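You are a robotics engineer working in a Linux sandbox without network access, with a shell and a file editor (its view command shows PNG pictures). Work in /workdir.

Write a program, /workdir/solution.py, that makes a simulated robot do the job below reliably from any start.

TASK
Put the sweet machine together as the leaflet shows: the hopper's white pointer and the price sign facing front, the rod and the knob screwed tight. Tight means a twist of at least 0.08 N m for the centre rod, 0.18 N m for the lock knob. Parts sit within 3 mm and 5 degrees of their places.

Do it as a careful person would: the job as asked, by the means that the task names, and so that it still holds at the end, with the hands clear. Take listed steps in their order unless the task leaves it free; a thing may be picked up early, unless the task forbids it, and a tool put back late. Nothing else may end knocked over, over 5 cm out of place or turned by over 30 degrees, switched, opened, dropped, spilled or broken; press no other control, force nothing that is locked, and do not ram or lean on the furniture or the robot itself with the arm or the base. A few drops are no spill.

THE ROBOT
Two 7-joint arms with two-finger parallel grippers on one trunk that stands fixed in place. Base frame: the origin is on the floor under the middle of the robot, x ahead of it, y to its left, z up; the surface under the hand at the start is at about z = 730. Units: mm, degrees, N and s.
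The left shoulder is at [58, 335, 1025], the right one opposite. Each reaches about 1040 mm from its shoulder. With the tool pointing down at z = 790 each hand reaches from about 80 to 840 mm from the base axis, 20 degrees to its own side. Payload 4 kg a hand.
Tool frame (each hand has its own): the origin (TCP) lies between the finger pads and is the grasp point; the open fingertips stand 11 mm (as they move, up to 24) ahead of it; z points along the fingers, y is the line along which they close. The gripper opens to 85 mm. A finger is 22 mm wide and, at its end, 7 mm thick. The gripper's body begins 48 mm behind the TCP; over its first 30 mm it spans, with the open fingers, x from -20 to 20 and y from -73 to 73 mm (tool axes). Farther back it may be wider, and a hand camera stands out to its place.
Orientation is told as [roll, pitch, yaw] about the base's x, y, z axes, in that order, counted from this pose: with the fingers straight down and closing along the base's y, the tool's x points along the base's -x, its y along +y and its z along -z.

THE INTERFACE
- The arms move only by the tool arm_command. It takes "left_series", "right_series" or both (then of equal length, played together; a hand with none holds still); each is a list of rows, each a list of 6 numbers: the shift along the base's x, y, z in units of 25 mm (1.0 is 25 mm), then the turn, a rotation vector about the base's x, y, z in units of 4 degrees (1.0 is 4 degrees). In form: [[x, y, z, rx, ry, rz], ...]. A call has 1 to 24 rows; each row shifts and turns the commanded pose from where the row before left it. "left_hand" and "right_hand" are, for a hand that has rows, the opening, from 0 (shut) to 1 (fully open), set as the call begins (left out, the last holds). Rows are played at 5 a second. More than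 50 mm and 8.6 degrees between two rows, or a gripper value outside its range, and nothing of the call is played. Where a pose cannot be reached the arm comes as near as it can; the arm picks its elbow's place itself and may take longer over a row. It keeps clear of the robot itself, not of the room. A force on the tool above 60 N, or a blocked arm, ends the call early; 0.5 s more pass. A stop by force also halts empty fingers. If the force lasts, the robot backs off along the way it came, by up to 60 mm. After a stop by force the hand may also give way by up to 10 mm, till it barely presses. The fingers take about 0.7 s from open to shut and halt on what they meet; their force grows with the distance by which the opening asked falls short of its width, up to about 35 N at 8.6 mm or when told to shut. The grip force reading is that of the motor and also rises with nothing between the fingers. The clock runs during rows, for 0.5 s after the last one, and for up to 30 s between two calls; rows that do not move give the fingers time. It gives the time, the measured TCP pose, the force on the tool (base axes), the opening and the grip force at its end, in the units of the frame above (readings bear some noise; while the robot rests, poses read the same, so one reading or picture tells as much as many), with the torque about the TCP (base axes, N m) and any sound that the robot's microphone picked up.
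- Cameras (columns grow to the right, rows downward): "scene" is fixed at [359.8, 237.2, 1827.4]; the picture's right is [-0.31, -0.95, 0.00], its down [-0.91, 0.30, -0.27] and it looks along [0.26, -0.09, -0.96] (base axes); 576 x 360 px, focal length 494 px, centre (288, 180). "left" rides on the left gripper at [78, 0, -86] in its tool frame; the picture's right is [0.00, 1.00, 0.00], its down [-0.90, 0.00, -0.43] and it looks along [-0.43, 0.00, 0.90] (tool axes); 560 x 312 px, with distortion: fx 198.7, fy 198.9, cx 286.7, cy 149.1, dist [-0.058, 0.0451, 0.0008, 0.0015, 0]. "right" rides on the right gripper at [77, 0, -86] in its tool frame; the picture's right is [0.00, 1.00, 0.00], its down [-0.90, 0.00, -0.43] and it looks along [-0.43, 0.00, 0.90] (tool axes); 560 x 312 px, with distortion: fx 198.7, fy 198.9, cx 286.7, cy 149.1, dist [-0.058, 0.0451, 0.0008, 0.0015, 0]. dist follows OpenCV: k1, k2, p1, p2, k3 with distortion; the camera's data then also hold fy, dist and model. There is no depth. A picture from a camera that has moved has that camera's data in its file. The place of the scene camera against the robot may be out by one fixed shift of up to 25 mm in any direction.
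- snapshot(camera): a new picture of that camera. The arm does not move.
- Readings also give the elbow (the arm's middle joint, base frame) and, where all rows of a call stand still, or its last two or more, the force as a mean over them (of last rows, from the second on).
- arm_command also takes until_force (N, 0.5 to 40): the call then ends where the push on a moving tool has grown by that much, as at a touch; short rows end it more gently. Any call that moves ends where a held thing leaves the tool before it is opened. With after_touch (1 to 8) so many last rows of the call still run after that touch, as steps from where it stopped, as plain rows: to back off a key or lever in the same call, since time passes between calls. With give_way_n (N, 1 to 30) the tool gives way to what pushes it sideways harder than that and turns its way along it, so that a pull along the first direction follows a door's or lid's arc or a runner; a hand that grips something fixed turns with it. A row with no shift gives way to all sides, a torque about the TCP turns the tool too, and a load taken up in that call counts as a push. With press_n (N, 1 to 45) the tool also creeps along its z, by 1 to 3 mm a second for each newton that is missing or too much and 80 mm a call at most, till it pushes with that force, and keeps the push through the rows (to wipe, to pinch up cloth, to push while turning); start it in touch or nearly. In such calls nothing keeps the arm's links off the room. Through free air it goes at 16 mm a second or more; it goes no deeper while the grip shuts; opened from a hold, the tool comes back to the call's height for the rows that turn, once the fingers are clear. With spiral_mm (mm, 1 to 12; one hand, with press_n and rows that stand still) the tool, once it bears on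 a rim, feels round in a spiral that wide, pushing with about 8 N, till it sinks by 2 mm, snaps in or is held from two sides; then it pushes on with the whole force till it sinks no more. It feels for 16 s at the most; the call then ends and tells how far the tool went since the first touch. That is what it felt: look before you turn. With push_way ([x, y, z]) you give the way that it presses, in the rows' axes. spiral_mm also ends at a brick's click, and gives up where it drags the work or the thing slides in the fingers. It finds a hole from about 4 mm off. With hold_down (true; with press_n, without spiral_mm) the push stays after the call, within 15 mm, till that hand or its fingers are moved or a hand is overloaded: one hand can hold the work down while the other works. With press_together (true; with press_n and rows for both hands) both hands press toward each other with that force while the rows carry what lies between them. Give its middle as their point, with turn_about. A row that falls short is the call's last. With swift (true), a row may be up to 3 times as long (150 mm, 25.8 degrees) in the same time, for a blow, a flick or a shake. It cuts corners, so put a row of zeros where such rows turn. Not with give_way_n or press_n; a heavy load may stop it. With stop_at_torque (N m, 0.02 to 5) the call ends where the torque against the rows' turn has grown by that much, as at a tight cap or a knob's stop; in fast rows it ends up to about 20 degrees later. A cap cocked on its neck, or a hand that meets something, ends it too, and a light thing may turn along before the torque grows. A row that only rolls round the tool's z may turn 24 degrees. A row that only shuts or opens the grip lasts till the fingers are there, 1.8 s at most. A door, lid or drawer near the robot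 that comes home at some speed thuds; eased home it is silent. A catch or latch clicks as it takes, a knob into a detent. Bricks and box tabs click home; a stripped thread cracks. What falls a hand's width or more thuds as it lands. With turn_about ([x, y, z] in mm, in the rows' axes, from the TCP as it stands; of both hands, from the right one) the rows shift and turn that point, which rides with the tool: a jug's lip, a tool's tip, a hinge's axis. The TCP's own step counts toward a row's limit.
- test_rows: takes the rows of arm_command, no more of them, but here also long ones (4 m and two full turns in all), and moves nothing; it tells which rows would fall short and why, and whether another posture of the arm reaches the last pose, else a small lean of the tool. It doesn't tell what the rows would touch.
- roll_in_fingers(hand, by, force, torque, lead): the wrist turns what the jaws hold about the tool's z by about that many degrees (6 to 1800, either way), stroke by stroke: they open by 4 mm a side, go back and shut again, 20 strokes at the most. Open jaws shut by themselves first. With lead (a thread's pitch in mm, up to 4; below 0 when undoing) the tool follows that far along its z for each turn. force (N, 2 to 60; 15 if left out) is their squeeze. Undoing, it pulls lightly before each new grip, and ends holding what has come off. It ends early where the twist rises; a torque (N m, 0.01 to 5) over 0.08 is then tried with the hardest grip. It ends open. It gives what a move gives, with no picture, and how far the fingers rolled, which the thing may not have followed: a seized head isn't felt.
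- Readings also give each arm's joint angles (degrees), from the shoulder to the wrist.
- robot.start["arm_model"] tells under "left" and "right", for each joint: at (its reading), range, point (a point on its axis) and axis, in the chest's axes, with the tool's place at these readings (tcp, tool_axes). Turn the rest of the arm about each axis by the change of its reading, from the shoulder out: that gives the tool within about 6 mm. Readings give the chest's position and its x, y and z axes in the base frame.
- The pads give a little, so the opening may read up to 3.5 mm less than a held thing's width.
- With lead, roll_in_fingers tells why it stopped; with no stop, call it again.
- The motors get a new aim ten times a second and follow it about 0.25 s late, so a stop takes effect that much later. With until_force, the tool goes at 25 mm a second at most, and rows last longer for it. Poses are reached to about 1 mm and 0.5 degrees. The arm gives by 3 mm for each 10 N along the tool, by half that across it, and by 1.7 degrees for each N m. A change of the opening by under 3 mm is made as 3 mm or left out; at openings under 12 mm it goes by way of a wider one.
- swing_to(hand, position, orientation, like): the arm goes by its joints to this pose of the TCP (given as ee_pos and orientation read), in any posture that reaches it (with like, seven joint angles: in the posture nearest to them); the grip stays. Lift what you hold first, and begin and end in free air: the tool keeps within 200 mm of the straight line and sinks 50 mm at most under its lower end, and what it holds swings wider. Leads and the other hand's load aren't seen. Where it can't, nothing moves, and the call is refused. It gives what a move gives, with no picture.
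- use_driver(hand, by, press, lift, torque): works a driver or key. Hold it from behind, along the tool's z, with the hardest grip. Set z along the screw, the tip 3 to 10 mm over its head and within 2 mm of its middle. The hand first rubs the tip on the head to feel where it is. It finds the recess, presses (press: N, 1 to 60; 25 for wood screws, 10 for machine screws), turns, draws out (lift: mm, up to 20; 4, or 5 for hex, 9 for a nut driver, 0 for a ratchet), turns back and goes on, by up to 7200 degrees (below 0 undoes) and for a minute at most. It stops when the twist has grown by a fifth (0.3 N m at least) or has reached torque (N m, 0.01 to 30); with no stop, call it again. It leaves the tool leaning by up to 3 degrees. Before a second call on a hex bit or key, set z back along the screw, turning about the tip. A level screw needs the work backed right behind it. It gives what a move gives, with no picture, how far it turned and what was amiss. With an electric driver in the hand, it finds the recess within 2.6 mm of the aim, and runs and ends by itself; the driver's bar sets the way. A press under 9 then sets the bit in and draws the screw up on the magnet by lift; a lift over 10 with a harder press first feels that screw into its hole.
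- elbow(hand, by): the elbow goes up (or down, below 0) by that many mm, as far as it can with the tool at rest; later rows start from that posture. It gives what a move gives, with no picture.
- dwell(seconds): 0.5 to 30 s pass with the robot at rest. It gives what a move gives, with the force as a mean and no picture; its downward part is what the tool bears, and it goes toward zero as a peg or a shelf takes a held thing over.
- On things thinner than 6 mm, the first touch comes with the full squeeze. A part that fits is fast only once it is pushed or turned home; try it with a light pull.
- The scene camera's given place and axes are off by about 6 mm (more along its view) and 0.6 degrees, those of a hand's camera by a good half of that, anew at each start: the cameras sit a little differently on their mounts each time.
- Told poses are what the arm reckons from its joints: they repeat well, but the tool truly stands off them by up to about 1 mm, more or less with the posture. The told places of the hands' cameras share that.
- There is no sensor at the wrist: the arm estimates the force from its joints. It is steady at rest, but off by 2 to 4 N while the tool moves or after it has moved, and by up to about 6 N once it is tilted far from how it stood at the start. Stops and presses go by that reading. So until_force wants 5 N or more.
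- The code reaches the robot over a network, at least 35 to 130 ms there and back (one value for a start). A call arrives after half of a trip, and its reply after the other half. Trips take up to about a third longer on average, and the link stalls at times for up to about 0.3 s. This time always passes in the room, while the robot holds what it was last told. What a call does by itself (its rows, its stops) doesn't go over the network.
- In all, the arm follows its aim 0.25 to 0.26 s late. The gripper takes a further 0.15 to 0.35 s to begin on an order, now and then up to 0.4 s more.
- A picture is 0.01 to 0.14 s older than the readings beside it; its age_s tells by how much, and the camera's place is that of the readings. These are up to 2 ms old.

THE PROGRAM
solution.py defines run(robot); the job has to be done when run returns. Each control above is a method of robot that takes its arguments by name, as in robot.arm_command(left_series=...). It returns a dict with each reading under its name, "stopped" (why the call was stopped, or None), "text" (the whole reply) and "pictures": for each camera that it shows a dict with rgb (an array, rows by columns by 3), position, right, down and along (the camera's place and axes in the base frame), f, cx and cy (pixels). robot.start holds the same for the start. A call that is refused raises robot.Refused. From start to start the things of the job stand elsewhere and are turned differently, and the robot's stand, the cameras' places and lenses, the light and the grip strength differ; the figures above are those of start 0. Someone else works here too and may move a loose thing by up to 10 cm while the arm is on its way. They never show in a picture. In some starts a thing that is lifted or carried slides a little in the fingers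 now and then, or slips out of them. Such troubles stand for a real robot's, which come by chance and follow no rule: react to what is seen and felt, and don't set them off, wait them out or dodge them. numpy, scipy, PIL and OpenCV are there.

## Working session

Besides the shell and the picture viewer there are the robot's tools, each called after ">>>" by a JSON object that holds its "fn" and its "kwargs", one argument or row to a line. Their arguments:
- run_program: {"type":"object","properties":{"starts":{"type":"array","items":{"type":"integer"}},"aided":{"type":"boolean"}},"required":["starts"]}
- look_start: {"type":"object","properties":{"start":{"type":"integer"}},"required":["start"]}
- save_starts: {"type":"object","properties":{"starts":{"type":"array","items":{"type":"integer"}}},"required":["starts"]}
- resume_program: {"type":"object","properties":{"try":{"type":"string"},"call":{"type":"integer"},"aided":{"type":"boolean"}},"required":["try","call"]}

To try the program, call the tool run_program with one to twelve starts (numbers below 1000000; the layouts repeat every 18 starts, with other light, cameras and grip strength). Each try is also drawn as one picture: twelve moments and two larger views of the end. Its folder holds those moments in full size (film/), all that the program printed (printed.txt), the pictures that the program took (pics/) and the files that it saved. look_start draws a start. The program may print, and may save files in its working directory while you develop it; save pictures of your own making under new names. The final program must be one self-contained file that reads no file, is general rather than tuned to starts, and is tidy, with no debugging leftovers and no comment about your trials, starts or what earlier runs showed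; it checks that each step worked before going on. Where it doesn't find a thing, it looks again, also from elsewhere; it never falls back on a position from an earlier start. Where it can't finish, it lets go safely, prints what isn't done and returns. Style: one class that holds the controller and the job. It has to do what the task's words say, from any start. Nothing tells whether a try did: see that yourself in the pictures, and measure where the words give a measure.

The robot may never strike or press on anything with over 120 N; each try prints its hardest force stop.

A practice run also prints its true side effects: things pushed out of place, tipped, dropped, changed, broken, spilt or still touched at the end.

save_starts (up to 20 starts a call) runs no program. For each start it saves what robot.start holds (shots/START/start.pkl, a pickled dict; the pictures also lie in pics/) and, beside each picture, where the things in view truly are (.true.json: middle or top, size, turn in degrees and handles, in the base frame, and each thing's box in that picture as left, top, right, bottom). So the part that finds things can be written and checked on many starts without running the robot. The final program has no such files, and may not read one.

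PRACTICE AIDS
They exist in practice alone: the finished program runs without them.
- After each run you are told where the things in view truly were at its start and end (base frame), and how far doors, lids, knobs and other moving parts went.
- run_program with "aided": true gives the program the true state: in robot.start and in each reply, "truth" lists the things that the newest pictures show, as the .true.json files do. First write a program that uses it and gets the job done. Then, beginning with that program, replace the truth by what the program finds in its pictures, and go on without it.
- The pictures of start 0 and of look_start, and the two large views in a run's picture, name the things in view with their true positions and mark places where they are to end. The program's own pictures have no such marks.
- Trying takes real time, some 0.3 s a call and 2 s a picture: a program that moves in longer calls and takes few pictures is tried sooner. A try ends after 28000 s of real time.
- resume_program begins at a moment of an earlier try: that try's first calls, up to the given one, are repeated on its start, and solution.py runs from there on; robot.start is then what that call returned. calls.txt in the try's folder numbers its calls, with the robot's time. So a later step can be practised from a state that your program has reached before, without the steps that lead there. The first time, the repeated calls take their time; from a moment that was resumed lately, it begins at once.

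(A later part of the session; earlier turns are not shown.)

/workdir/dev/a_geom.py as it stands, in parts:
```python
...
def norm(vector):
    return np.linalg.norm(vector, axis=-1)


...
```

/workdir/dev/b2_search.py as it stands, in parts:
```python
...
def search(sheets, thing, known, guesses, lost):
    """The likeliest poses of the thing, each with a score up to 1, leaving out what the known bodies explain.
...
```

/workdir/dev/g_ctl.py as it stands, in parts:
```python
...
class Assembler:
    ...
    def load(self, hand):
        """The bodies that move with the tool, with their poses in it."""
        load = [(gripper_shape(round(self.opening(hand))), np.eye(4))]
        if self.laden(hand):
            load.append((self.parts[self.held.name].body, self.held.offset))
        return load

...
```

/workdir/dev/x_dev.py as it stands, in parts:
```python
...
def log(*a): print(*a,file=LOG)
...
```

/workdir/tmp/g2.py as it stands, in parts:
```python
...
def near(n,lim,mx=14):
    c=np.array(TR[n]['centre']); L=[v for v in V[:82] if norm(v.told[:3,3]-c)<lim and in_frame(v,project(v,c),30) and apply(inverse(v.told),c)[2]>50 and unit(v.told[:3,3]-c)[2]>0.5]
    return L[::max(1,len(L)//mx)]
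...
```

```bash
cd /workdir && cat dev/d_parts.py; cat dev/x_drop.py
```

```text
# ---------------------------------------------------------------- the parts
# A part's frame stands as in the finished machine: z up from its underside, the front toward -y.

STANDOFF = 80.0
LIFT = 40.0
HOVER = 15.0
ALL_ROUND = range(0, 360, 15)
SEARCH_ORDER = ("block", "hopper", "domed lid", "dosing wheel", "catch dish", "stirrer", "lock knob", "small ring",
                "large ring", "coin plate", "coin box", "globe", "chute plate", "centre rod", "price sign")
COLUMN = 79.3  # of the leaflet's print
SLIDES = [(0, 0, depth, 0, angle, 0)
          for depth, angle in ((0, 0), (4, 0), (8, 0), (13, 0), (3, 6), (3, -6), (2, 18), (2, -18))]
MISFITS = [(0, 0, height, x, y, 0) for height, x, y in ((6, 0, 0), (12, 0, 0), (0, 5, 0), (0, -5, 0), (6, 9, 0),
                                                        (6, -9, 0), (6, 0, 9), (6, 0, -9), (6, 0, 16), (6, 0, -16))]


def base_shape():
    solids = [box(-55, 55, -105.6, 55.3, 0.5, 10.8), tube(0, 3.9, 10, 138.8), tube(0, 2.7, 138.8, 149.5),
              tube(25.2, 27.1, 10, 13.8, (0, -76.5)), box(58, 115.9, -61.9, -52, 0.5, 19.4),
              box(58, 115.9, -47.8, -38.1, 0.5, 19.4), box(58, 61.4, -52, -47.8, 0.5, 19.4),
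              box(113.2, 115.9, -52, -47.8, 0.5, 19.4)]
    for side in (-1, 1):
        solids.append(box(side * 41.1, side * 45.7, -46, 46, 10, 94.5))
        for end in (-1, 1):
            solids += [box(side * 28.3, side * 41.1, end * 43.7, end * 46, 10, 94.5),
                       box(side * 32.9, side * 41.1, end * 38.6, end * 43.7, 10, 94.5),
                       box(side * 28.3, side * 41.1, end * 35.4, end * 38.6, 10, 94.5)]
    return shape(solids, "red")


def block_shape():
    steps = [box(-40, 40, a, b, 7, 18) for a, b in ((-94.7, -82), (-77.6, -31.5), (-27.5, 18), (22, 35))]
    return shape([box(-40, 40, -94.7, 95, 0.5, 7), tube(8.6, 14.8, 7, 26.5, (0, 73.3))] + steps, "yellow")


def leaflet_shape():
    across = np.array([[0, 0, 1, 0], [1, 0, 0, 0], [0, 1, 0, 0], [0, 0, 0, 1.0]])
    sheet = shift(0, -96.5) @ turn("x", 63)
    rules = [[(-198, y, 0), (198, y, 0)] for y in (100, 189)]
    rules += [[(x, 100, 0), (x, 277, 0)] for x in COLUMN * np.arange(-1.5, 2)]
    return shape([prism([(-96.5, 0), (96.5, 0), (38.5, 265)], -210, 210, across)], spacing=6.0,
                 marks=[segment(*apply(sheet, ends), 6.0) for ends in rules])


def plate(width, height):
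    return box(0.3 - width / 2, width / 2 - 0.3, -1.5, 1.5, 0.3, height - 0.3)


def grasps(point, width, leans, headings, bite=8.0, spare=10.0, ledge=0.0, sunk=True, cost=0.0):
    """Ways to take a part. The fingers close along y, turned by a heading, and lean about that line.

    With sunk, the point's z is the lowest that the fingers get; else the pads reach past it by bite.
    ledge is the height over the table at which the machine stops the fingers. With a small bite they may
    touch what lies under the part, by their slack.
    """
    found = []
    for lean, facing in itertools.product(leans, headings):
        depth = bite * np.cos(np.radians(lean)) + 11 * abs(np.sin(np.radians(lean)))
        centre = np.add(point, depth * UP * sunk)
        pose = turn("z", facing) @ shift(*centre) @ turn("y", lean) @ DOWN @ shift(z=bite - fingertip(width))
        found.append(Record(pose=pose, width=width, opening=min(width + 2 * spare, 85.0), lowest=centre[2] - depth,
                            ledge=ledge, slack=3.0 * (bite < 2), cost=cost + (lean / 25) ** 2 * sunk))
    return found


def round_grasps(width, lowest, most=30, flats=0.0, **more):
    """flats is the heading at which the fingers meet two facets squarely."""
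    return grasps((0, 0, lowest), width, range(-most, most + 1, 5), np.add(ALL_ROUND, flats), **more)


def wall_grasps(inner, outer, lowest, most, **more):
    """A ring by its wall, which the facets inside make thicker."""
    middle, width, leans = (inner + outer - 1.4) / 2, outer - inner + 1.4, range(-most, most + 1, 5)
    return [grasp for y in (-middle, middle) for grasp in grasps((0, y, lowest), width, leans, ALL_ROUND, **more)]


def edge_grasps(height):
    """A plate by its side edges: at its middle to turn it over, at its top to set it in, best with its face in view."""
    at_top = grasps((0, 0, height - 17), 65, range(-40, 41, 5), (90, 270), ledge=95)
    for grasp in at_top:
        _, y, z = apply(grasp.pose, CAMERA)
        grasp.cost += (max(28 - abs(heading((z - height, y))), 0) / 8) ** 2 + 2 * (y > 0)
    return at_top + grasps((0, 0, height / 2), 65, [*range(-130, -44, 5), *range(45, 131, 5)], (90, 270),
                           bite=5, ledge=np.inf, sunk=False)


def spare_grasps(point, width, leans, headings=(90,), bite=5.0, frame=np.eye(4)):
    """Ways to pick up a part that lies on another side, or to take it from the other hand; not to set it in."""
    found = grasps(point, width, leans, headings, bite, 6.0, ledge=np.inf, sunk=False)
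    return [Record(**vars(grasp) | dict(pose=frame @ grasp.pose @ turn("z", roll)))
            for grasp in found for roll in (0, 180)]


def from_below(width, reach, leans=(180,)):
    """A round part by its underside, the fingertips reaching that far up."""
    return spare_grasps((0, 0, 0), width, leans, range(0, 180, 15), reach)


def from_the_side(width, heights, bite):
    """A round part across its axis."""
    return [grasp for z in heights for grasp in spare_grasps((0, 0, z), width, (65, 90, 115), range(0, 360, 30), bite)]


def flat_grasps(width, height):
    """A plate that lies flat, by two edges, with the fingertips on what it lies on."""
    across = shift(z=height / 2) @ turn("y", 90)
    return [grasp for z in (11, height - 11) for grasp in spare_grasps((0, 0, z), width, (-90, 90), bite=1.8)] + [
        grasp for z in (-13, 13) for grasp in spare_grasps((0, 0, z), height, (-90, 90), bite=1.8, frame=across)]


def badge(start, end, across, sign, twins, flanks=()):
    """A stripe, lighter (1) or darker (-1) than its sides and flanks, that tells a part from its turned twins."""
    line = np.linspace(start, end, 12)
    return Record(lines=np.array([line, line - across, line + across, *(line + flank for flank in flanks)]),
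                  sign=sign, twins=[np.eye(4), *twins])


def end_over_end(height):
    return shift(z=height) @ turn("y", 180)


def part(body, seat, entry, holds, turns=(0,), rests=(0,), tumbles=(), stands=None, **more):
    """seat is its place in the base's frame; entry how far over that it first meets the machine.

    turns are the turns about z that are as good as the seat. rests are the tilts about x, some after a turn
    about z, at which it lies on the table; tumbles those after a fall, stands those at which it can be put down.
    berths are its places in the block's frame, host the part that centres it, leeway how high over its seat
    it may seem to stop when it is home. A tippy part has room to lean in its seat.
    A slim part needs a second camera to tell how it lies in the fingers; a keyed one fits only at its exact turn.
    It is measured at hover over its entry, and lowered with push. From guided down the post holds it in line;
    play is how far off it still goes in.
    """
    def poses(tilts):
        pairs = [tilt if isinstance(tilt, tuple) else (tilt, 0) for tilt in tilts]
        return [lying(body, turn("x", tilt) @ turn("z", spin)) for tilt, spin in pairs]

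    traits = dict(screwed=False, flats=False, slim=False, badge=None, berths=(), host=None, leeway=2.8, hover=HOVER,
                  keyed=False, guided=0, push=6, play=0.85, tippy=False) | more
    return Record(body=body, seat=seat, entry=entry, grasps=holds, turns=turns, rests=poses(rests),
                  tumbles=poses(tumbles), stands=poses(stands or rests[:1]),
                  period=1 if turns is ALL_ROUND else 360 / len(turns), **traits)


def fixtures():
    """The things that stay where they are."""
    shapes = dict(base=base_shape(), leaflet=leaflet_shape(), block=block_shape())
    return {name: Record(body=body, rests=[shift(z=TABLE)], tumbles=[], period=360, badge=None, berths=(), slim=False)
            for name, body in shapes.items()}


def catalogue():
    """The parts in the leaflet's order."""
    hexagon = [(8.08 * np.cos(a), 8.08 * np.sin(a)) for a in np.radians(range(0, 360, 60))]
    pointer = [(-11, -49.8), (0, -63.7), (11, -49.8)]
    thin = dict(bite=5, spare=7)
    spout = dict(bite=5, spare=6, ledge=50, sunk=False)
    pockets = [circle(8.5, 10.3, apply(turn("z", angle), [23, 0, 0])) for angle in (0, 120, 240)]
    return {
        "catch dish": part(
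            shape([tube(0, 22, 0.3, 3), tube(20.9, 23.9, 0.3, 13.8)], "yellow"),
            shift(0, -76.5, 12), 4, round_grasps(48, 5.5, 15, bite=6, spare=7) + from_below(48, 9), ALL_ROUND,
            tumbles=(180,), leeway=4.2),
        "coin box": part(
            shape([plate(65, 81.5), box(-25.8, 25.8, -31, -28, 0.5, 39.7), box(-25.8, -22.9, -28, -1.5, 0.5, 39.7),
                   box(22.9, 25.8, -28, -1.5, 0.5, 39.7), box(-22.9, 22.9, -28, -1.5, 0.5, 3)], "shady",
                  clarity=0.8),
            shift(0, 41.1, 12), 83,
            grasps((0, 0, 66), 65, range(-40, 41, 5), (90, 270), ledge=95)
            + spare_grasps((-19, 0, 22), 51.6, range(-135, -44, 15)) + spare_grasps((0, 0, 22), 65, range(45, 136, 15))
            + spare_grasps((0, -14.7, 22), 32.5, (-105, -90, -75, 75, 90, 105), (0,), -8),
            tumbles=(90, -90, (90, 78), (90, -78)), hover=63, keyed=True),
        "chute plate": part(
            shape([plate(65, 38), box(-13.7, 13.7, -24.1, -1.5, 19.7, 21.7), box(-13.7, 13.7, -20, -1.5, 33.3, 35.7),
                   box(-13.7, -10.9, -24.1, -1.5, 21.7, 33.3), box(10.9, 13.7, -24.1, -1.5, 21.7, 33.3)]),
            shift(0, -41.1, 12), 83,
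            edge_grasps(38) + grasps((-16, 0, 28), 27, range(-130, -39, 5), (90,), **spout)
            + grasps((16, 0, 28), 27, range(40, 131, 5), (270,), **spout)
            + spare_grasps((0, 0, 9), 65, range(150, 211, 15)),
            rests=(40.3, -90), tumbles=(90, 174), stands=(40.3, -90), slim=True, keyed=True),
        "price sign": part(
            shape([plate(50, 62)], "green", clarity=0.7), shift(87.3, -50, 8), 12,
            grasps((0, 0, 44), 3, range(-30, 31, 5), (0, 180), bite=10) + flat_grasps(50, 62)
            + grasps((0, 0, 45), 50, range(-45, 46, 5), (90, 270), spare=6, cost=12),
            rests=(90,), slim=True, keyed=True, tippy=True, berths=[shift(0, y, 7) for y in (20, -29.5, -79.8)],
            badge=badge((-18, -1.6, 53), (18, -1.6, 53), (0, 0, 7), 1,
                        [turn("z", 180), end_over_end(62), end_over_end(62) @ turn("z", 180)])),
        "coin plate": part(
            shape([plate(65, 42), box(-17, 17, -15, -7.5, 18.3, 22.7),
                   prism(np.multiply(hexagon, 0.75) + [0, 20.5], 1.5, 8, turn("x", 90))], "yellow"),
            shift(0, -41.1, 50), 45,
            edge_grasps(42) + flat_grasps(65, 42) + spare_grasps((0, 0, 8), 65, (150, 165, 180)),
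            rests=(126, 90), tumbles=(-90,), stands=(52.5, 126), slim=True, keyed=True,
            badge=badge((-7, -1.6, 34), (7, -1.6, 34), (0, 0, 4), -1, [end_over_end(42)], [(-20, 0, 0), (20, 0, 0)])),
        "hopper": part(
            shape([box(-40.3, 40.3, -34.3, 34.3, 0.3, 6.5), box(-49.8, 49.8, -49.8, 49.8, 6.5, 11.8),
                   tube(38, 42, 11.8, 40.6), prism(pointer, 6.5, 11.8)], "dark",
                  [circle(4.3, 11.8), circle(8.5, 11.8, (0, -24))]
                  + [segment(a, b, 0.6) for a, b in itertools.combinations(np.c_[pointer, [11.8] * 3], 2)]),
            shift(z=89), 61,
            wall_grasps(38, 42, 20, 30, spare=7) + spare_grasps((0, 0, 0), 69, (180,), (0,), 5.5)
            + spare_grasps((0, 0, 0), 69, (167, 193), (0,), 3.2),
            tumbles=(180,), guided=12, play=0.6,
            badge=badge((0, -53, 12), (0, -58, 12), (14, 0, 0), 1, [turn("z", angle) for angle in (90, 180, 270)])),
        "dosing wheel": part(
            shape([tube(4.3, 36.3, 0.5, 10.3), tube(4.3, 11, 10.3, 21.8)], "white", pockets), shift(z=101), 49,
            round_grasps(22, 12, 35, 7.5, bite=6, spare=7) + from_below(72.6, 10), (0, 120, 240), tumbles=(180,)),
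        "stirrer": part(
            shape([tube(4.3, 10.8, 0.5, 15.4)] + [box(10, 32.8, -2, 2, 0.5, 4.2, turn("z", 90 * k)) for k in range(4)],
                  "blue"),
            shift(z=123), 27,
            round_grasps(22, 5.5, 30, 7.5, bite=6, spare=7) + spare_grasps((0, 0, 2), 65.6, (180,), (0, 90)),
            (0, 90, 180, 270), tumbles=(180,)),
        "large ring": part(
            shape([tube(42.7, 49.9, 0.5, 15.3)]), shift(z=101), 49,
            wall_grasps(43, 50, 8, 15, ledge=131, **thin), ALL_ROUND, host="hopper"),
        "centre rod": part(
            shape([prism(hexagon, 0, 72.5), tube(0, 2.7, 72.5, 104.7)]), shift(z=140.5), 10,
            grasps((0, 0, 45), 14, range(-30, 31, 5), range(0, 360, 60), bite=14, spare=8)
            + from_the_side(15, (14, 55), 3),
            ALL_ROUND, rests=(90,), screwed=True, flats=True, slim=True, berths=[shift(0, 73.3, 7)]),
        "globe": part(
            shape([tube(43.2, 46.3, 0, 12), lathe([(43.2, 12), (46.3, 12), (55.3, 28), (52, 28)]),
                   lathe([(52, 28), (55.3, 28), (58.3, 44), (55, 44)]),
                   lathe([(55, 44), (58.3, 44), (56.2, 60), (52, 60)]),
                   lathe([(52, 60), (56.2, 60), (45.6, 79.7), (33.2, 79.7)]), tube(33.2, 37.3, 79.7, 94.8)],
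                  belly=(45.5 * UP, np.array([58.6, 58.6, 54.5])), clarity=0.8),
            shift(z=116.7), 129,
            round_grasps(75, 83, 20) + spare_grasps((0, 44.7, 4), 4.5, range(120, 241, 30), range(0, 360, 30)),
            ALL_ROUND, tumbles=(180, 120), host="hopper"),
        "small ring": part(
            shape([tube(38, 43.7, 0.4, 13.5)], "yellow"), shift(z=200), 46,
            wall_grasps(38.2, 44, 6.5, 20, ledge=212, **thin), ALL_ROUND, host="globe", play=0.6),
        "domed lid": part(
            shape([tube(3.6, 31.8, 0.3, 6.1), lathe([(3.6, 6.1), (44, 6.1), (44, 8.7), (15.5, 17), (3.6, 17)]),
                   tube(3.6, 15.5, 17, 26.7)], "red"),
            shift(z=207.5), 38, round_grasps(31.2, 18, bite=6, spare=7) + from_below(64, 5.3), ALL_ROUND,
            tumbles=(180,), host="globe", guided=12, play=0.6, push=11),
        "lock knob": part(
            shape([tube(0, 9, 0.3, 2.3), tube(0, 14.2, 2.3, 19.1)], "dark"), shift(z=235), 10.5,
            round_grasps(29.6, 3, 40, spare=7) + from_below(29.6, 14) + from_the_side(29.6, (8,), 5),
            ALL_ROUND, tumbles=(180, 90), screwed=True),
    }


class Enough(LookupError): pass
NAMES=list(catalogue())
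SETS={0:(NAMES[:5],NAMES[:5]),1:(NAMES[5:10],NAMES[5:10]),2:(['hopper','large ring']+NAMES[9:],NAMES[10:]),
      3:(['price sign','centre rod','lock knob'],['price sign','centre rod','lock knob'])}
class Dropper(Dev):
    def __init__(s,robot):
        Dev.__init__(s,robot); n=s.start_no=int(os.getcwd().split('start')[-1]); s.rng=np.random.default_rng(n); s.dropped=set(); s.broken=False
        s.todo,s.which=SETS[n//1000%10]; s.tilt=[(0,25),(70,120)][n//10000%10]; s.count=0
    def inject(s,name):
        if name in s.dropped or s.held.origin is None or name not in s.which: return
        s.dropped.add(name); h=s.held.hand; rng=s.rng
        for _ in range(200):
            up=rng.uniform(40,150); tilt=rng.uniform(*s.tilt); az=rng.uniform(0,360)
            t=shift(z=up)@s.aims[h]
            if s.tilt[0]>0: t[:2,3]=s.free_spots(name,t[:2,3])[rng.integers(3)]; t[2,3]=TABLE+rng.uniform(90,150)
            else: t[:2,3]+=unit(s.table.mean((0,1))-t[:2,3])*np.clip(70-s.inland(t[:2,3]),0,50)*up/200
            t[:3,:3]=(turn('z',az)@turn('x',tilt)@turn('z',-az)@t)[:3,:3]
            if strain(s.arms[h],t)<3 and room([(b,t@o) for b,o in s.load(h)]+[(LIMB,t@shift(z=-470))],s.obstacles(h),20)>=20: break
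        else: return
        s.travel(h,t); s.rest(h); log('INJECT',name,round(up),round(tilt))
        w=s.held.width; s.grip(h,w+15); s.call('dwell',seconds=1); s.grip(h,max(w-14,0))
        raise Trouble('DROP')
    def put_in(s,step):
        if not s.broken: return Dev.put_in(s,step)
        s.held.origin=None; n=s.held.name; s.put_back(); s.poses[n]=s.missing.pop(n)
    def get_clear(s,**k):
        s.count+=1; Dev.get_clear(s,**k)
        if s.count>5 and not k: raise Enough('too many troubles')
    def mount(s,name):
        if name not in s.todo: return
        s.count=0
        try: Dev.mount(s,name)
        except LookupError as e:
            print('FAILED',name,e); s.broken=name not in('catch dish','price sign','dosing wheel','stirrer','small ring','coin box','domed lid'); s.get_clear(keep=False); s.missing.pop(name,None)
    def recheck(s,name): pass
def run(robot):
    np.set_printoptions(suppress=True); cv2.setNumThreads(1)
    d=Dropper(robot); d.assemble(); print('pecks',{k[:7]:v for k,v in d.pecks.items() if v>2},'pics',d.npic,'cpu',round(time.process_time()))
```

```bash
cd /workdir && sed -n 1,82p dev/tools.py | cut -c1-220; cat dev/build.sh; cat tmp/ed.py
```

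```text
import pickle,sys,os
sys.path.insert(0,'/workdir/dev')
from mont import mont
def load(*names):
    for n in names: exec(compile(open(f'/workdir/dev/{n}.py').read(),n,'exec'),globals())
load('a_geom','b_vision')
def tool_pose(state,h):
    T=shift(*state[h+'_ee_pos']); T[:3,:3]=Rotation.from_euler('xyz',state[h+'_orientation'],degrees=True).as_matrix(); return T@DOWN
def shots(run):
    S=[]
    import glob
    for path in sorted(glob.glob(f'/workdir/runs/{run}/shots*.pkl')):
      with open(path,'rb') as f:
        while True:
            try: x=pickle.load(f)
            except EOFError: break
            S+=x if isinstance(x,list) else [x]
    return S
def views(run,cams=None,only=None):
    S=shots(run)
    cams=cams if cams is not None else {h:Record(error=np.zeros(7)) for h in('left','right','scene')}
    V=[]
    for s in S:
        if only and not s['tag'].startswith(only): continue
        v=make_view(s,cams[s['cam']],tool_pose(s['state'],s['cam']),s['state'][s['cam']+'_opening']); v.tag=s['tag']; v.rgb=s['rgb']; v.truth={t['name']:t for t in s['truth'] or []}; v.hand=s['cam']; v.state=s['state']; 
        if s['cam']!='scene':
            v.tool=tool_pose(s['state'],s['cam']); v.opening=s['state'][s['cam']+'_opening']
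            if 'gripper_shape' in globals(): v.gripper=gripper_shape(round(v.opening))
        V.append(v)
    return V,cams
def overlay(v,items,sc=4,pad=12,crop=True,gamma=0.75,size=None):
    px=[project(v,apply(p,visible_edges(v,b,p,bl)[0])) for b,p,bl in items]
    allp=np.vstack(px)
    im=(255*(v.rgb[:,:,::-1]/255.)**gamma).astype(np.uint8)
    lo=np.zeros(2,int); hi=np.array(im.shape[1::-1])
    if crop and len(allp):
        lo=np.maximum(allp.min(0)-pad,0).astype(int); hi=np.minimum(allp.max(0)+pad,hi).astype(int)
    if size: sc=size/(hi-lo).max()
    im=cv2.resize(im[lo[1]:hi[1],lo[0]:hi[0]],None,fx=sc,fy=sc,interpolation=cv2.INTER_CUBIC)
    cols=[(0,255,0),(255,0,255),(255,255,0),(0,165,255),(255,0,0),(0,0,255)]
    for k,P in enumerate(px):
        for p in ((P-lo+0.5)*sc-0.5): cv2.circle(im,(int(p[0]*8),int(p[1]*8)),8,cols[k%6],-1,cv2.LINE_AA,3)
    return im
def ortho(v,T,xr,yr,res=4,grid=10,gamma=0.75):
    X,Y=np.meshgrid(np.arange(xr[0],xr[1],1/res),np.arange(yr[1],yr[0],-1/res))
    px=project(v,apply(T,np.stack([X,Y,0*X],-1))).astype('f4')
    im=cv2.remap(v.rgb[:,:,::-1].copy(),px,None,cv2.INTER_CUBIC)
    im=(255*(np.clip(im,0,255)/255)**gamma).astype(np.uint8)
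    if grid:
        for x in range(int(np.ceil(xr[0]/grid))*grid,int(xr[1]),grid):
            cv2.putText(im,str(x),(int((x-xr[0])*res)-8,10),0,0.33,(255,0,0),1)
            for y in range(int(np.ceil(yr[0]/grid))*grid,int(yr[1]),grid):
                cv2.drawMarker(im,(int((x-xr[0])*res),int((yr[1]-y)*res)),(0,255,0),cv2.MARKER_CROSS,5)
        for y in range(int(np.ceil(yr[0]/grid))*grid,int(yr[1]),grid): cv2.putText(im,str(y),(0,int((yr[1]-y)*res)+4),0,0.33,(255,0,0),1)
    return im
RUNS16=[f'016_start{s}' for s in (0,2,3,4,5,7,8,9,11,13,16,17)]
def bodies_all():
    P=catalogue(); B={n:p.body for n,p in P.items()}; B.update(base=base_shape(),block=block_shape()); return P,B
TN={'base':'sweet machine base','block':'parts block'}
def tpose(truth,n,B):
    t=truth[TN.get(n,n)]; b=B[n]; tilt=t['tilt']
    if n=='chute plate' and tilt==90: tilt=-90
    if n=='chute plate' and tilt==38: tilt=40.3
    return shift(*t['centre'])@turn('z',t['yaw'])@turn('x',tilt)@shift(*-{'base':np.array([30.7,-25.4,75])}.get(n,b.middle))
def start_truth(run):
    import json
    s=int(run.split('start')[1])%18; T={}
    for c in ['scene','left','right']:
        for t in json.load(open(f'/workdir/shots/{s}/pics/000_{c}.true.json'))['things']: T[t['name']]=t
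    return T
np.set_printoptions(suppress=True,precision=2,linewidth=170); cv2.setNumThreads(1)
def full(): load('b2_search','c_grip','d_parts','e_plan','g_ctl')
_cat=[]
def revive(s):
    """an Assembler and the view of a shot"""
    if not _cat: _cat.append(catalogue()); _cat.append(fixtures()|_cat[0]); _cat.append(pickle.load(open('/workdir/shots/0/start.pkl','rb'))['arm_model'])
    a=Assembler.__new__(Assembler); a.parts,a.things=_cat[:2]; a.state=s['state']; a.poses=dict(s['poses']); a.seated=dict(s['seated']); a.missing={}
    a.held=s['held'] and Record(**s['held']); a.cameras={h:Record(error=e) for h,e in s['cams'].items()}
    a.arms={h:make_arm(_cat[2][h],a.state['chest position']) for h in HANDS}; a.aims={h:a.tool(h) for h in HANDS}
    v=make_view(s,a.cameras[s['cam']],a.tool(s['cam']),a.opening(s['cam'])); v.rgb=s['rgb']; v.truth={t['name']:t for t in s['truth'] or []}; v.tag=s['tag']
    return a,v
def label(im,t): cv2.putText(im,t,(3,12),0,0.45,(0,255,255),1); return im
#!/bin/bash
cd /workdir/dev; cat a_geom.py b_vision.py b2_search.py c_grip.py d_parts.py e_plan.py g_ctl.py "$@" > ../solution.py
def sub(path,a,b,cnt=1):
    s=open(path).read(); assert a in s,(path,a); open(path,'w').write(s.replace(a,b) if cnt==0 else s.replace(a,b,cnt))
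def between(path,a,b,new):
    s=open(path).read(); i=s.index(a); j=s.index(b,i+1) if b else len(s); open(path,'w').write(s[:i]+new+s[j:])
```

```bash
cd /workdir && cat dev/x_dev.py | cut -c1-260; grep -n "^def \|^[A-Z_]* =" dev/a_geom.py dev/b_vision.py dev/c_grip.py | cut -d: -f3- | cut -c1-140; sed -n '/^def clearance/,/^$/p;/^def distance/,/^$/p' dev/a_geom.py
```

```text
import pickle, os, time, inspect, traceback
LOG=open('log.txt','w',buffering=1)
def log(*a): print(*a,file=LOG)
def r1(a): return np.round(a,1).tolist()
TN={'sweet machine base':'base','parts block':'block'}
class Dev(Assembler):
    def __init__(s, robot):
        s.ncall=0; s.T={}; s.npic=0; s.pecks={}
        Assembler.__init__(s,robot)
        s.take_truth(robot.start)
    def take_truth(s,r):
        for t in r.get('truth') or []: s.T[TN.get(t['name'],t['name'])]=t
    def call(s,control,**a):
        r=Assembler.call(s,control,**a); s.ncall+=1
        if control=='snapshot': s.take_truth(r)
        h=a.get('hand') or a.get('camera') or ('left' if 'left_series' in a else 'right')
        extra={k:v for k,v in r.items() if not k.startswith(('left_','right_','chest')) and k not in('text','pictures','truth','t','stopped','taken') and 'joints allow' not in k}
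        opts={k:(round(v,2) if isinstance(v,float) else v) for k,v in a.items() if not k.endswith('series')}
        if control not in('snapshot','dwell'):
            log(f"   #{s.ncall} t={s.state['t']} {h[0]} {control[:5]} n={len(a.get(h+'_series',[]))} {opts or ''} -> {s.state[h+'_ee_pos']} F{s.state[h+'_contact_force']} M{s.state[h+'_moment']} o={s.state[h+'_opening']} q={[int(x) for x in s.state[h+'_joint a
        return r
    def view_in(s,reply,hand):
        v=Assembler.view_in(s,reply,hand)
        fr=[f.function for f in inspect.stack(0)[1:8] if f.function not in('look','<listcomp>','wrapped','run','assemble','mount')]
        pic=dict(reply['pictures'][hand]); pic.update(cam=hand,tag='<'.join(dict.fromkeys(fr))+' '+getattr(s,'cur',''),truth=reply.get('truth'),state={k:v for k,v in s.state.items() if k not in('pictures','text','truth','arm_model')},
            poses=dict(s.poses),seated=dict(s.seated),held=s.held and dict(vars(s.held),grasp=None),call=s.ncall,cams={h:c.error.copy() for h,c in s.cameras.items()})
        with open(f'shots{s.npic//50:02d}.pkl','ab') as f: pickle.dump(pic,f)
        log('  PIC',s.npic,hand,pic['tag']); s.npic+=1
        return v
    def err(s,n,pose):
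        if n not in s.T or pose is None: return ''
        t=s.T[n]; b=s.things[n].body; mid=np.array([30.7,-25.4,75]) if n=='base' else b.middle
        return f"err {r1(apply(pose,mid)-t['centre'])} dyaw {wrap(heading(pose[:2,0])-t['yaw'],max(s.things[n].period,1e-3)):.0f} tilt {np.degrees(np.arccos(np.clip(pose[2,2],-1,1))):.0f}/{t['tilt']}"
    def rel(s,n):
        if n not in s.T or 'base' not in s.T: return ''
        t=s.T[n]; p=s.parts[n]; b=s.T['base']; B=shift(*b['centre'])@turn('z',b['yaw'])@shift(-30.7,25.4,-75)
        return f"TRUE off {r1(apply(inverse(B@p.seat),t['centre'])-p.body.middle)} yaw {wrap(t['yaw']-b['yaw']):.0f} tilt {t['tilt']}"
    def calibrate(s,views):
        log('COARSE',s.err('base',s.poses['base'])); ok=Assembler.calibrate(s,views); log('CAL',ok,s.err('base',s.poses['base']),[r1(c.error) for c in s.cameras.values()]); return ok
    def candidates(s,name,sheets):
        f=Assembler.candidates(s,name,sheets)
        log('  CAND',name,[(round(float(sc),2),np.int32(apply(p,s.things[name].body.middle)).tolist(),round(float(np.degrees(np.arccos(np.clip(p[2,2],-1,1)))))) for sc,p in f[:4]]); return f
    def decide(s,name,*a):
        s.cur=name; ok=Assembler.decide(s,name,*a); e=s.err(name,s.poses.get(name)); log('DECIDE',name,ok,e); return ok
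    def relocate(s,name,*a):
        s.cur=name
        try: Assembler.relocate(s,name,*a)
        finally: t=s.T.get(name,{}); print('  found',name,*np.int32(t.get('centre',[])),s.err(name,s.poses.get(name)))
    def confirm(s,name,pose,*a):
        log('  CONFIRM< ',name,s.err(name,pose)); p=Assembler.confirm(s,name,pose,*a); log('  CONFIRM',name,s.err(name,p)); return p
    def take(s,name,c):
        s.cur=name; log('PLAN',name,c.hand,'HANDOVER' if s.held else '','w',c.grasp.width,'call',s.ncall); Assembler.take(s,name,c)
        if s.inject: s.inject(name)
    inject=None
    def review_grip(s):
        o=s.held.offset; Assembler.review_grip(s); log('  REVIEW',r1(difference(np.eye(4),s.held.offset@inverse(o))),s.err(s.held.name,s.held_pose()))
    def machine_in(s,*a):
        b,sh=Assembler.machine_in(s,*a); log(f'  MACHINE {sh:.2f}',s.err('base',b)); return b,sh
    def measure(s,name,pose,views,pivot,*a):
        p,sh=Assembler.measure(s,name,pose,views,pivot,*a)
        log(f'  MEASURE {name} {sh:.2f} step',r1(difference(np.eye(4),inverse(pivot)@p@inverse(pose)@pivot)),s.err(name,p),'| seen off',r1(difference(s.parts[name].seat@shift(*s.parts[name].body.middle),inverse(s.poses['base'])@p@shift(*s.parts[name].body.midd
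    def lower(s,hand,goal,*a):
        left=Assembler.lower(s,hand,goal,*a)
        if not s.held: log('  TOUCH',round(left,1)); return left
        n=s.held.name; s.pecks[n]=s.pecks.get(n,0)+1
        log(f'  LOWER {n} left {left:.1f} tried',r1(difference(np.eye(4),inverse(s.poses['base']@s.parts[n].seat)@s.tool(hand)@s.held.offset)),'F',s.state[hand+'_contact_force']); return left
    def check(s,name,*a):
        try: Assembler.check(s,name,*a)
        finally: log('CHECK',name,name in s.seated,s.rel(name))
    def next_step(s,name):
        r=Assembler.next_step(s,name)
        if r is None:
            s.nfail=getattr(s,'nfail',0)+1; log('NOPLAN',name,s.nfail)
            pickle.dump(dict(name=name,poses=s.poses,seated=s.seated,table=s.table,held=s.held,pose=s.held_pose() if s.held else s.poses[name],arms=s.arms),open(f'noplan{s.nfail}.pkl','wb'))
        return r
    def get_clear(s,**k):
        log('TROUBLE',traceback.format_exc().strip().split('\n')[-1]); Assembler.get_clear(s,**k)
_fit=refine
def refine(views,body,pose,blockers,*a,**k):
    r=_fit(views,body,pose,blockers,*a,**k)
    if not k: log(f'    refine {len(views)} {r[1]:.2f}',r1(difference(pose@shift(*body.middle),r[0]@shift(*body.middle))))
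    return r
_badge=badge_shown
def badge_shown(*a):
    r=_badge(*a); log(f'    badge {r:.2f}'); return r
UP = np.array([0.0, 0.0, 1.0])
TABLE = 730.0
def shift(x=0.0, y=0.0, z=0.0):
def turn(axis, angle):
def about(point, angle):
def twist(step):
def inverse(pose):
def apply(pose, points):
def difference(start, end):
def heading(vector):
def upright(pose):
def wrap(angle, period=360.0):
def norm(vector):
def unit(vector):
DOWN = turn("y", 180)
def segment(start, end, spacing=2.0):
def circle(radius, z, axis=(0.0, 0.0), count=None):
def joined(edges):
def half_planes(outline):
def prism(outline, low, high, frame=np.eye(4)):
def box(x0, x1, y0, y1, z0, z1, frame=np.eye(4)):
def lathe(outline, axis=(0.0, 0.0)):
def tube(inner, outer, low, high, axis=(0.0, 0.0)):
def distance(solids, points):
def edges_of(solids, spacing):
def contours_of(body, eye):
def shape(solids, tint="grey", marks=(), spacing=2.0, seen=None, belly=None, clarity=1.0):
def clearance(body, pose, other, where, enough=20.0):
def hidden(body, pose, points, eye, margin=-0.15):
def make_view(picture, camera, tool, opening):
def eye_of(view):
def project(view, points):
def in_frame(view, pixels, border=3):
def sample(image, pixels):
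def in_sight(view, points, body, pose, blockers):
def visible_edges(view, body, pose, blockers=()):
def badge_shown(views, part, pose, blockers):
def likeliest_twin(shown):
def edge_profiles(view, body, pose, points, tangents, reach):
def nearest_edges(steps, contrast, spread):
def edges_met(view, body, pose, blockers):
def fit(sightings, place, prior, spreads, doubtful=False):
CAMERA = np.array([77.5, 0.0, -86.0])
SIGHT = unit([-0.31, 0.0, 0.95])
LIMB = shape([tube(0, 75, -30, 350)], spacing=15.0)
def fingertip(opening):
def gripper_shape(opening):
def distance(solids, points):
    """How far the points lie outside the solids at least; below 0 inside."""
    flat = np.asarray(points, np.float32).reshape(-1, 3).T
    nearest = np.full(flat.shape[1], np.inf, np.float32)
    for solid in solids:
        place = flat
        if solid.axis is not None:
            place = np.stack([np.hypot(flat[0] - solid.axis[0], flat[1] - solid.axis[1]), flat[2]])
        np.minimum(nearest, (solid.normals @ place - solid.offsets[:, None]).max(0), out=nearest)
    return nearest.reshape(np.shape(points)[:-1])

def clearance(body, pose, other, where, enough=20.0):
    """The gap between two bodies, up to enough."""
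    gap = enough
    for a, b, between in ((body, other, inverse(where) @ pose), (other, body, inverse(pose) @ where)):
        points = apply(between, a.points)
        points = points[((points > b.low - gap) & (points < b.high + gap)).all(1)]
        if len(points):
            gap = min(gap, distance(b.solids, points).min())
    return gap
```

```bash
cd /workdir && cat > tmp/slips.py <<'E'
import glob,re,ast,numpy as np,json
n=0;near=[]
runs=sorted(glob.glob('runs/0[2-9]*_start*/log.txt'))
for f in runs:
    L=open(f).read().split('\n'); cur=None; last=None; s=int(f.split('start')[1].split('/')[0])
    if s>999: continue
    T={}
    for c in ['scene','left','right']:
        for t in json.load(open(f'shots/{s%18}/pics/000_{c}.true.json'))['things']: T[t['name']]=t
    b=T['sweet machine base']; a=np.radians(b['yaw']); ax=np.array(b['centre'][:2])+np.array([[np.cos(a),-np.sin(a)],[np.sin(a),np.cos(a)]])@[-30.7,25.4]
    for i,l in enumerate(L):
        if l.startswith('PLAN'): cur=l[5:].split(' left')[0].split(' right')[0]
        m=re.search(r'-> (\[[^\]]*\])',l)
        if m: last=ast.literal_eval(m.group(1))
        if l.startswith('TROUBLE') and 'slipped' in l:
            n+=1; d=np.linalg.norm(np.array(last[:2])-ax)
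            if d<110: near.append((f[5:17],cur,int(d),int(last[2]-730)))
print(len(runs),n); [print(x) for x in near]
E
python tmp/slips.py
```

```text
56 26
('023_start23/', 'price sign', 102, 105)
('024_start27/', 'globe', 66, 398)
('025_start32/', 'price sign', 103, 102)
('027_start39/', 'price sign', 107, 107)
('027_start39/', 'price sign', 99, 102)
('033_start54/', 'catch dish', 62, 200)
('033_start55/', 'small ring', 40, 292)
```

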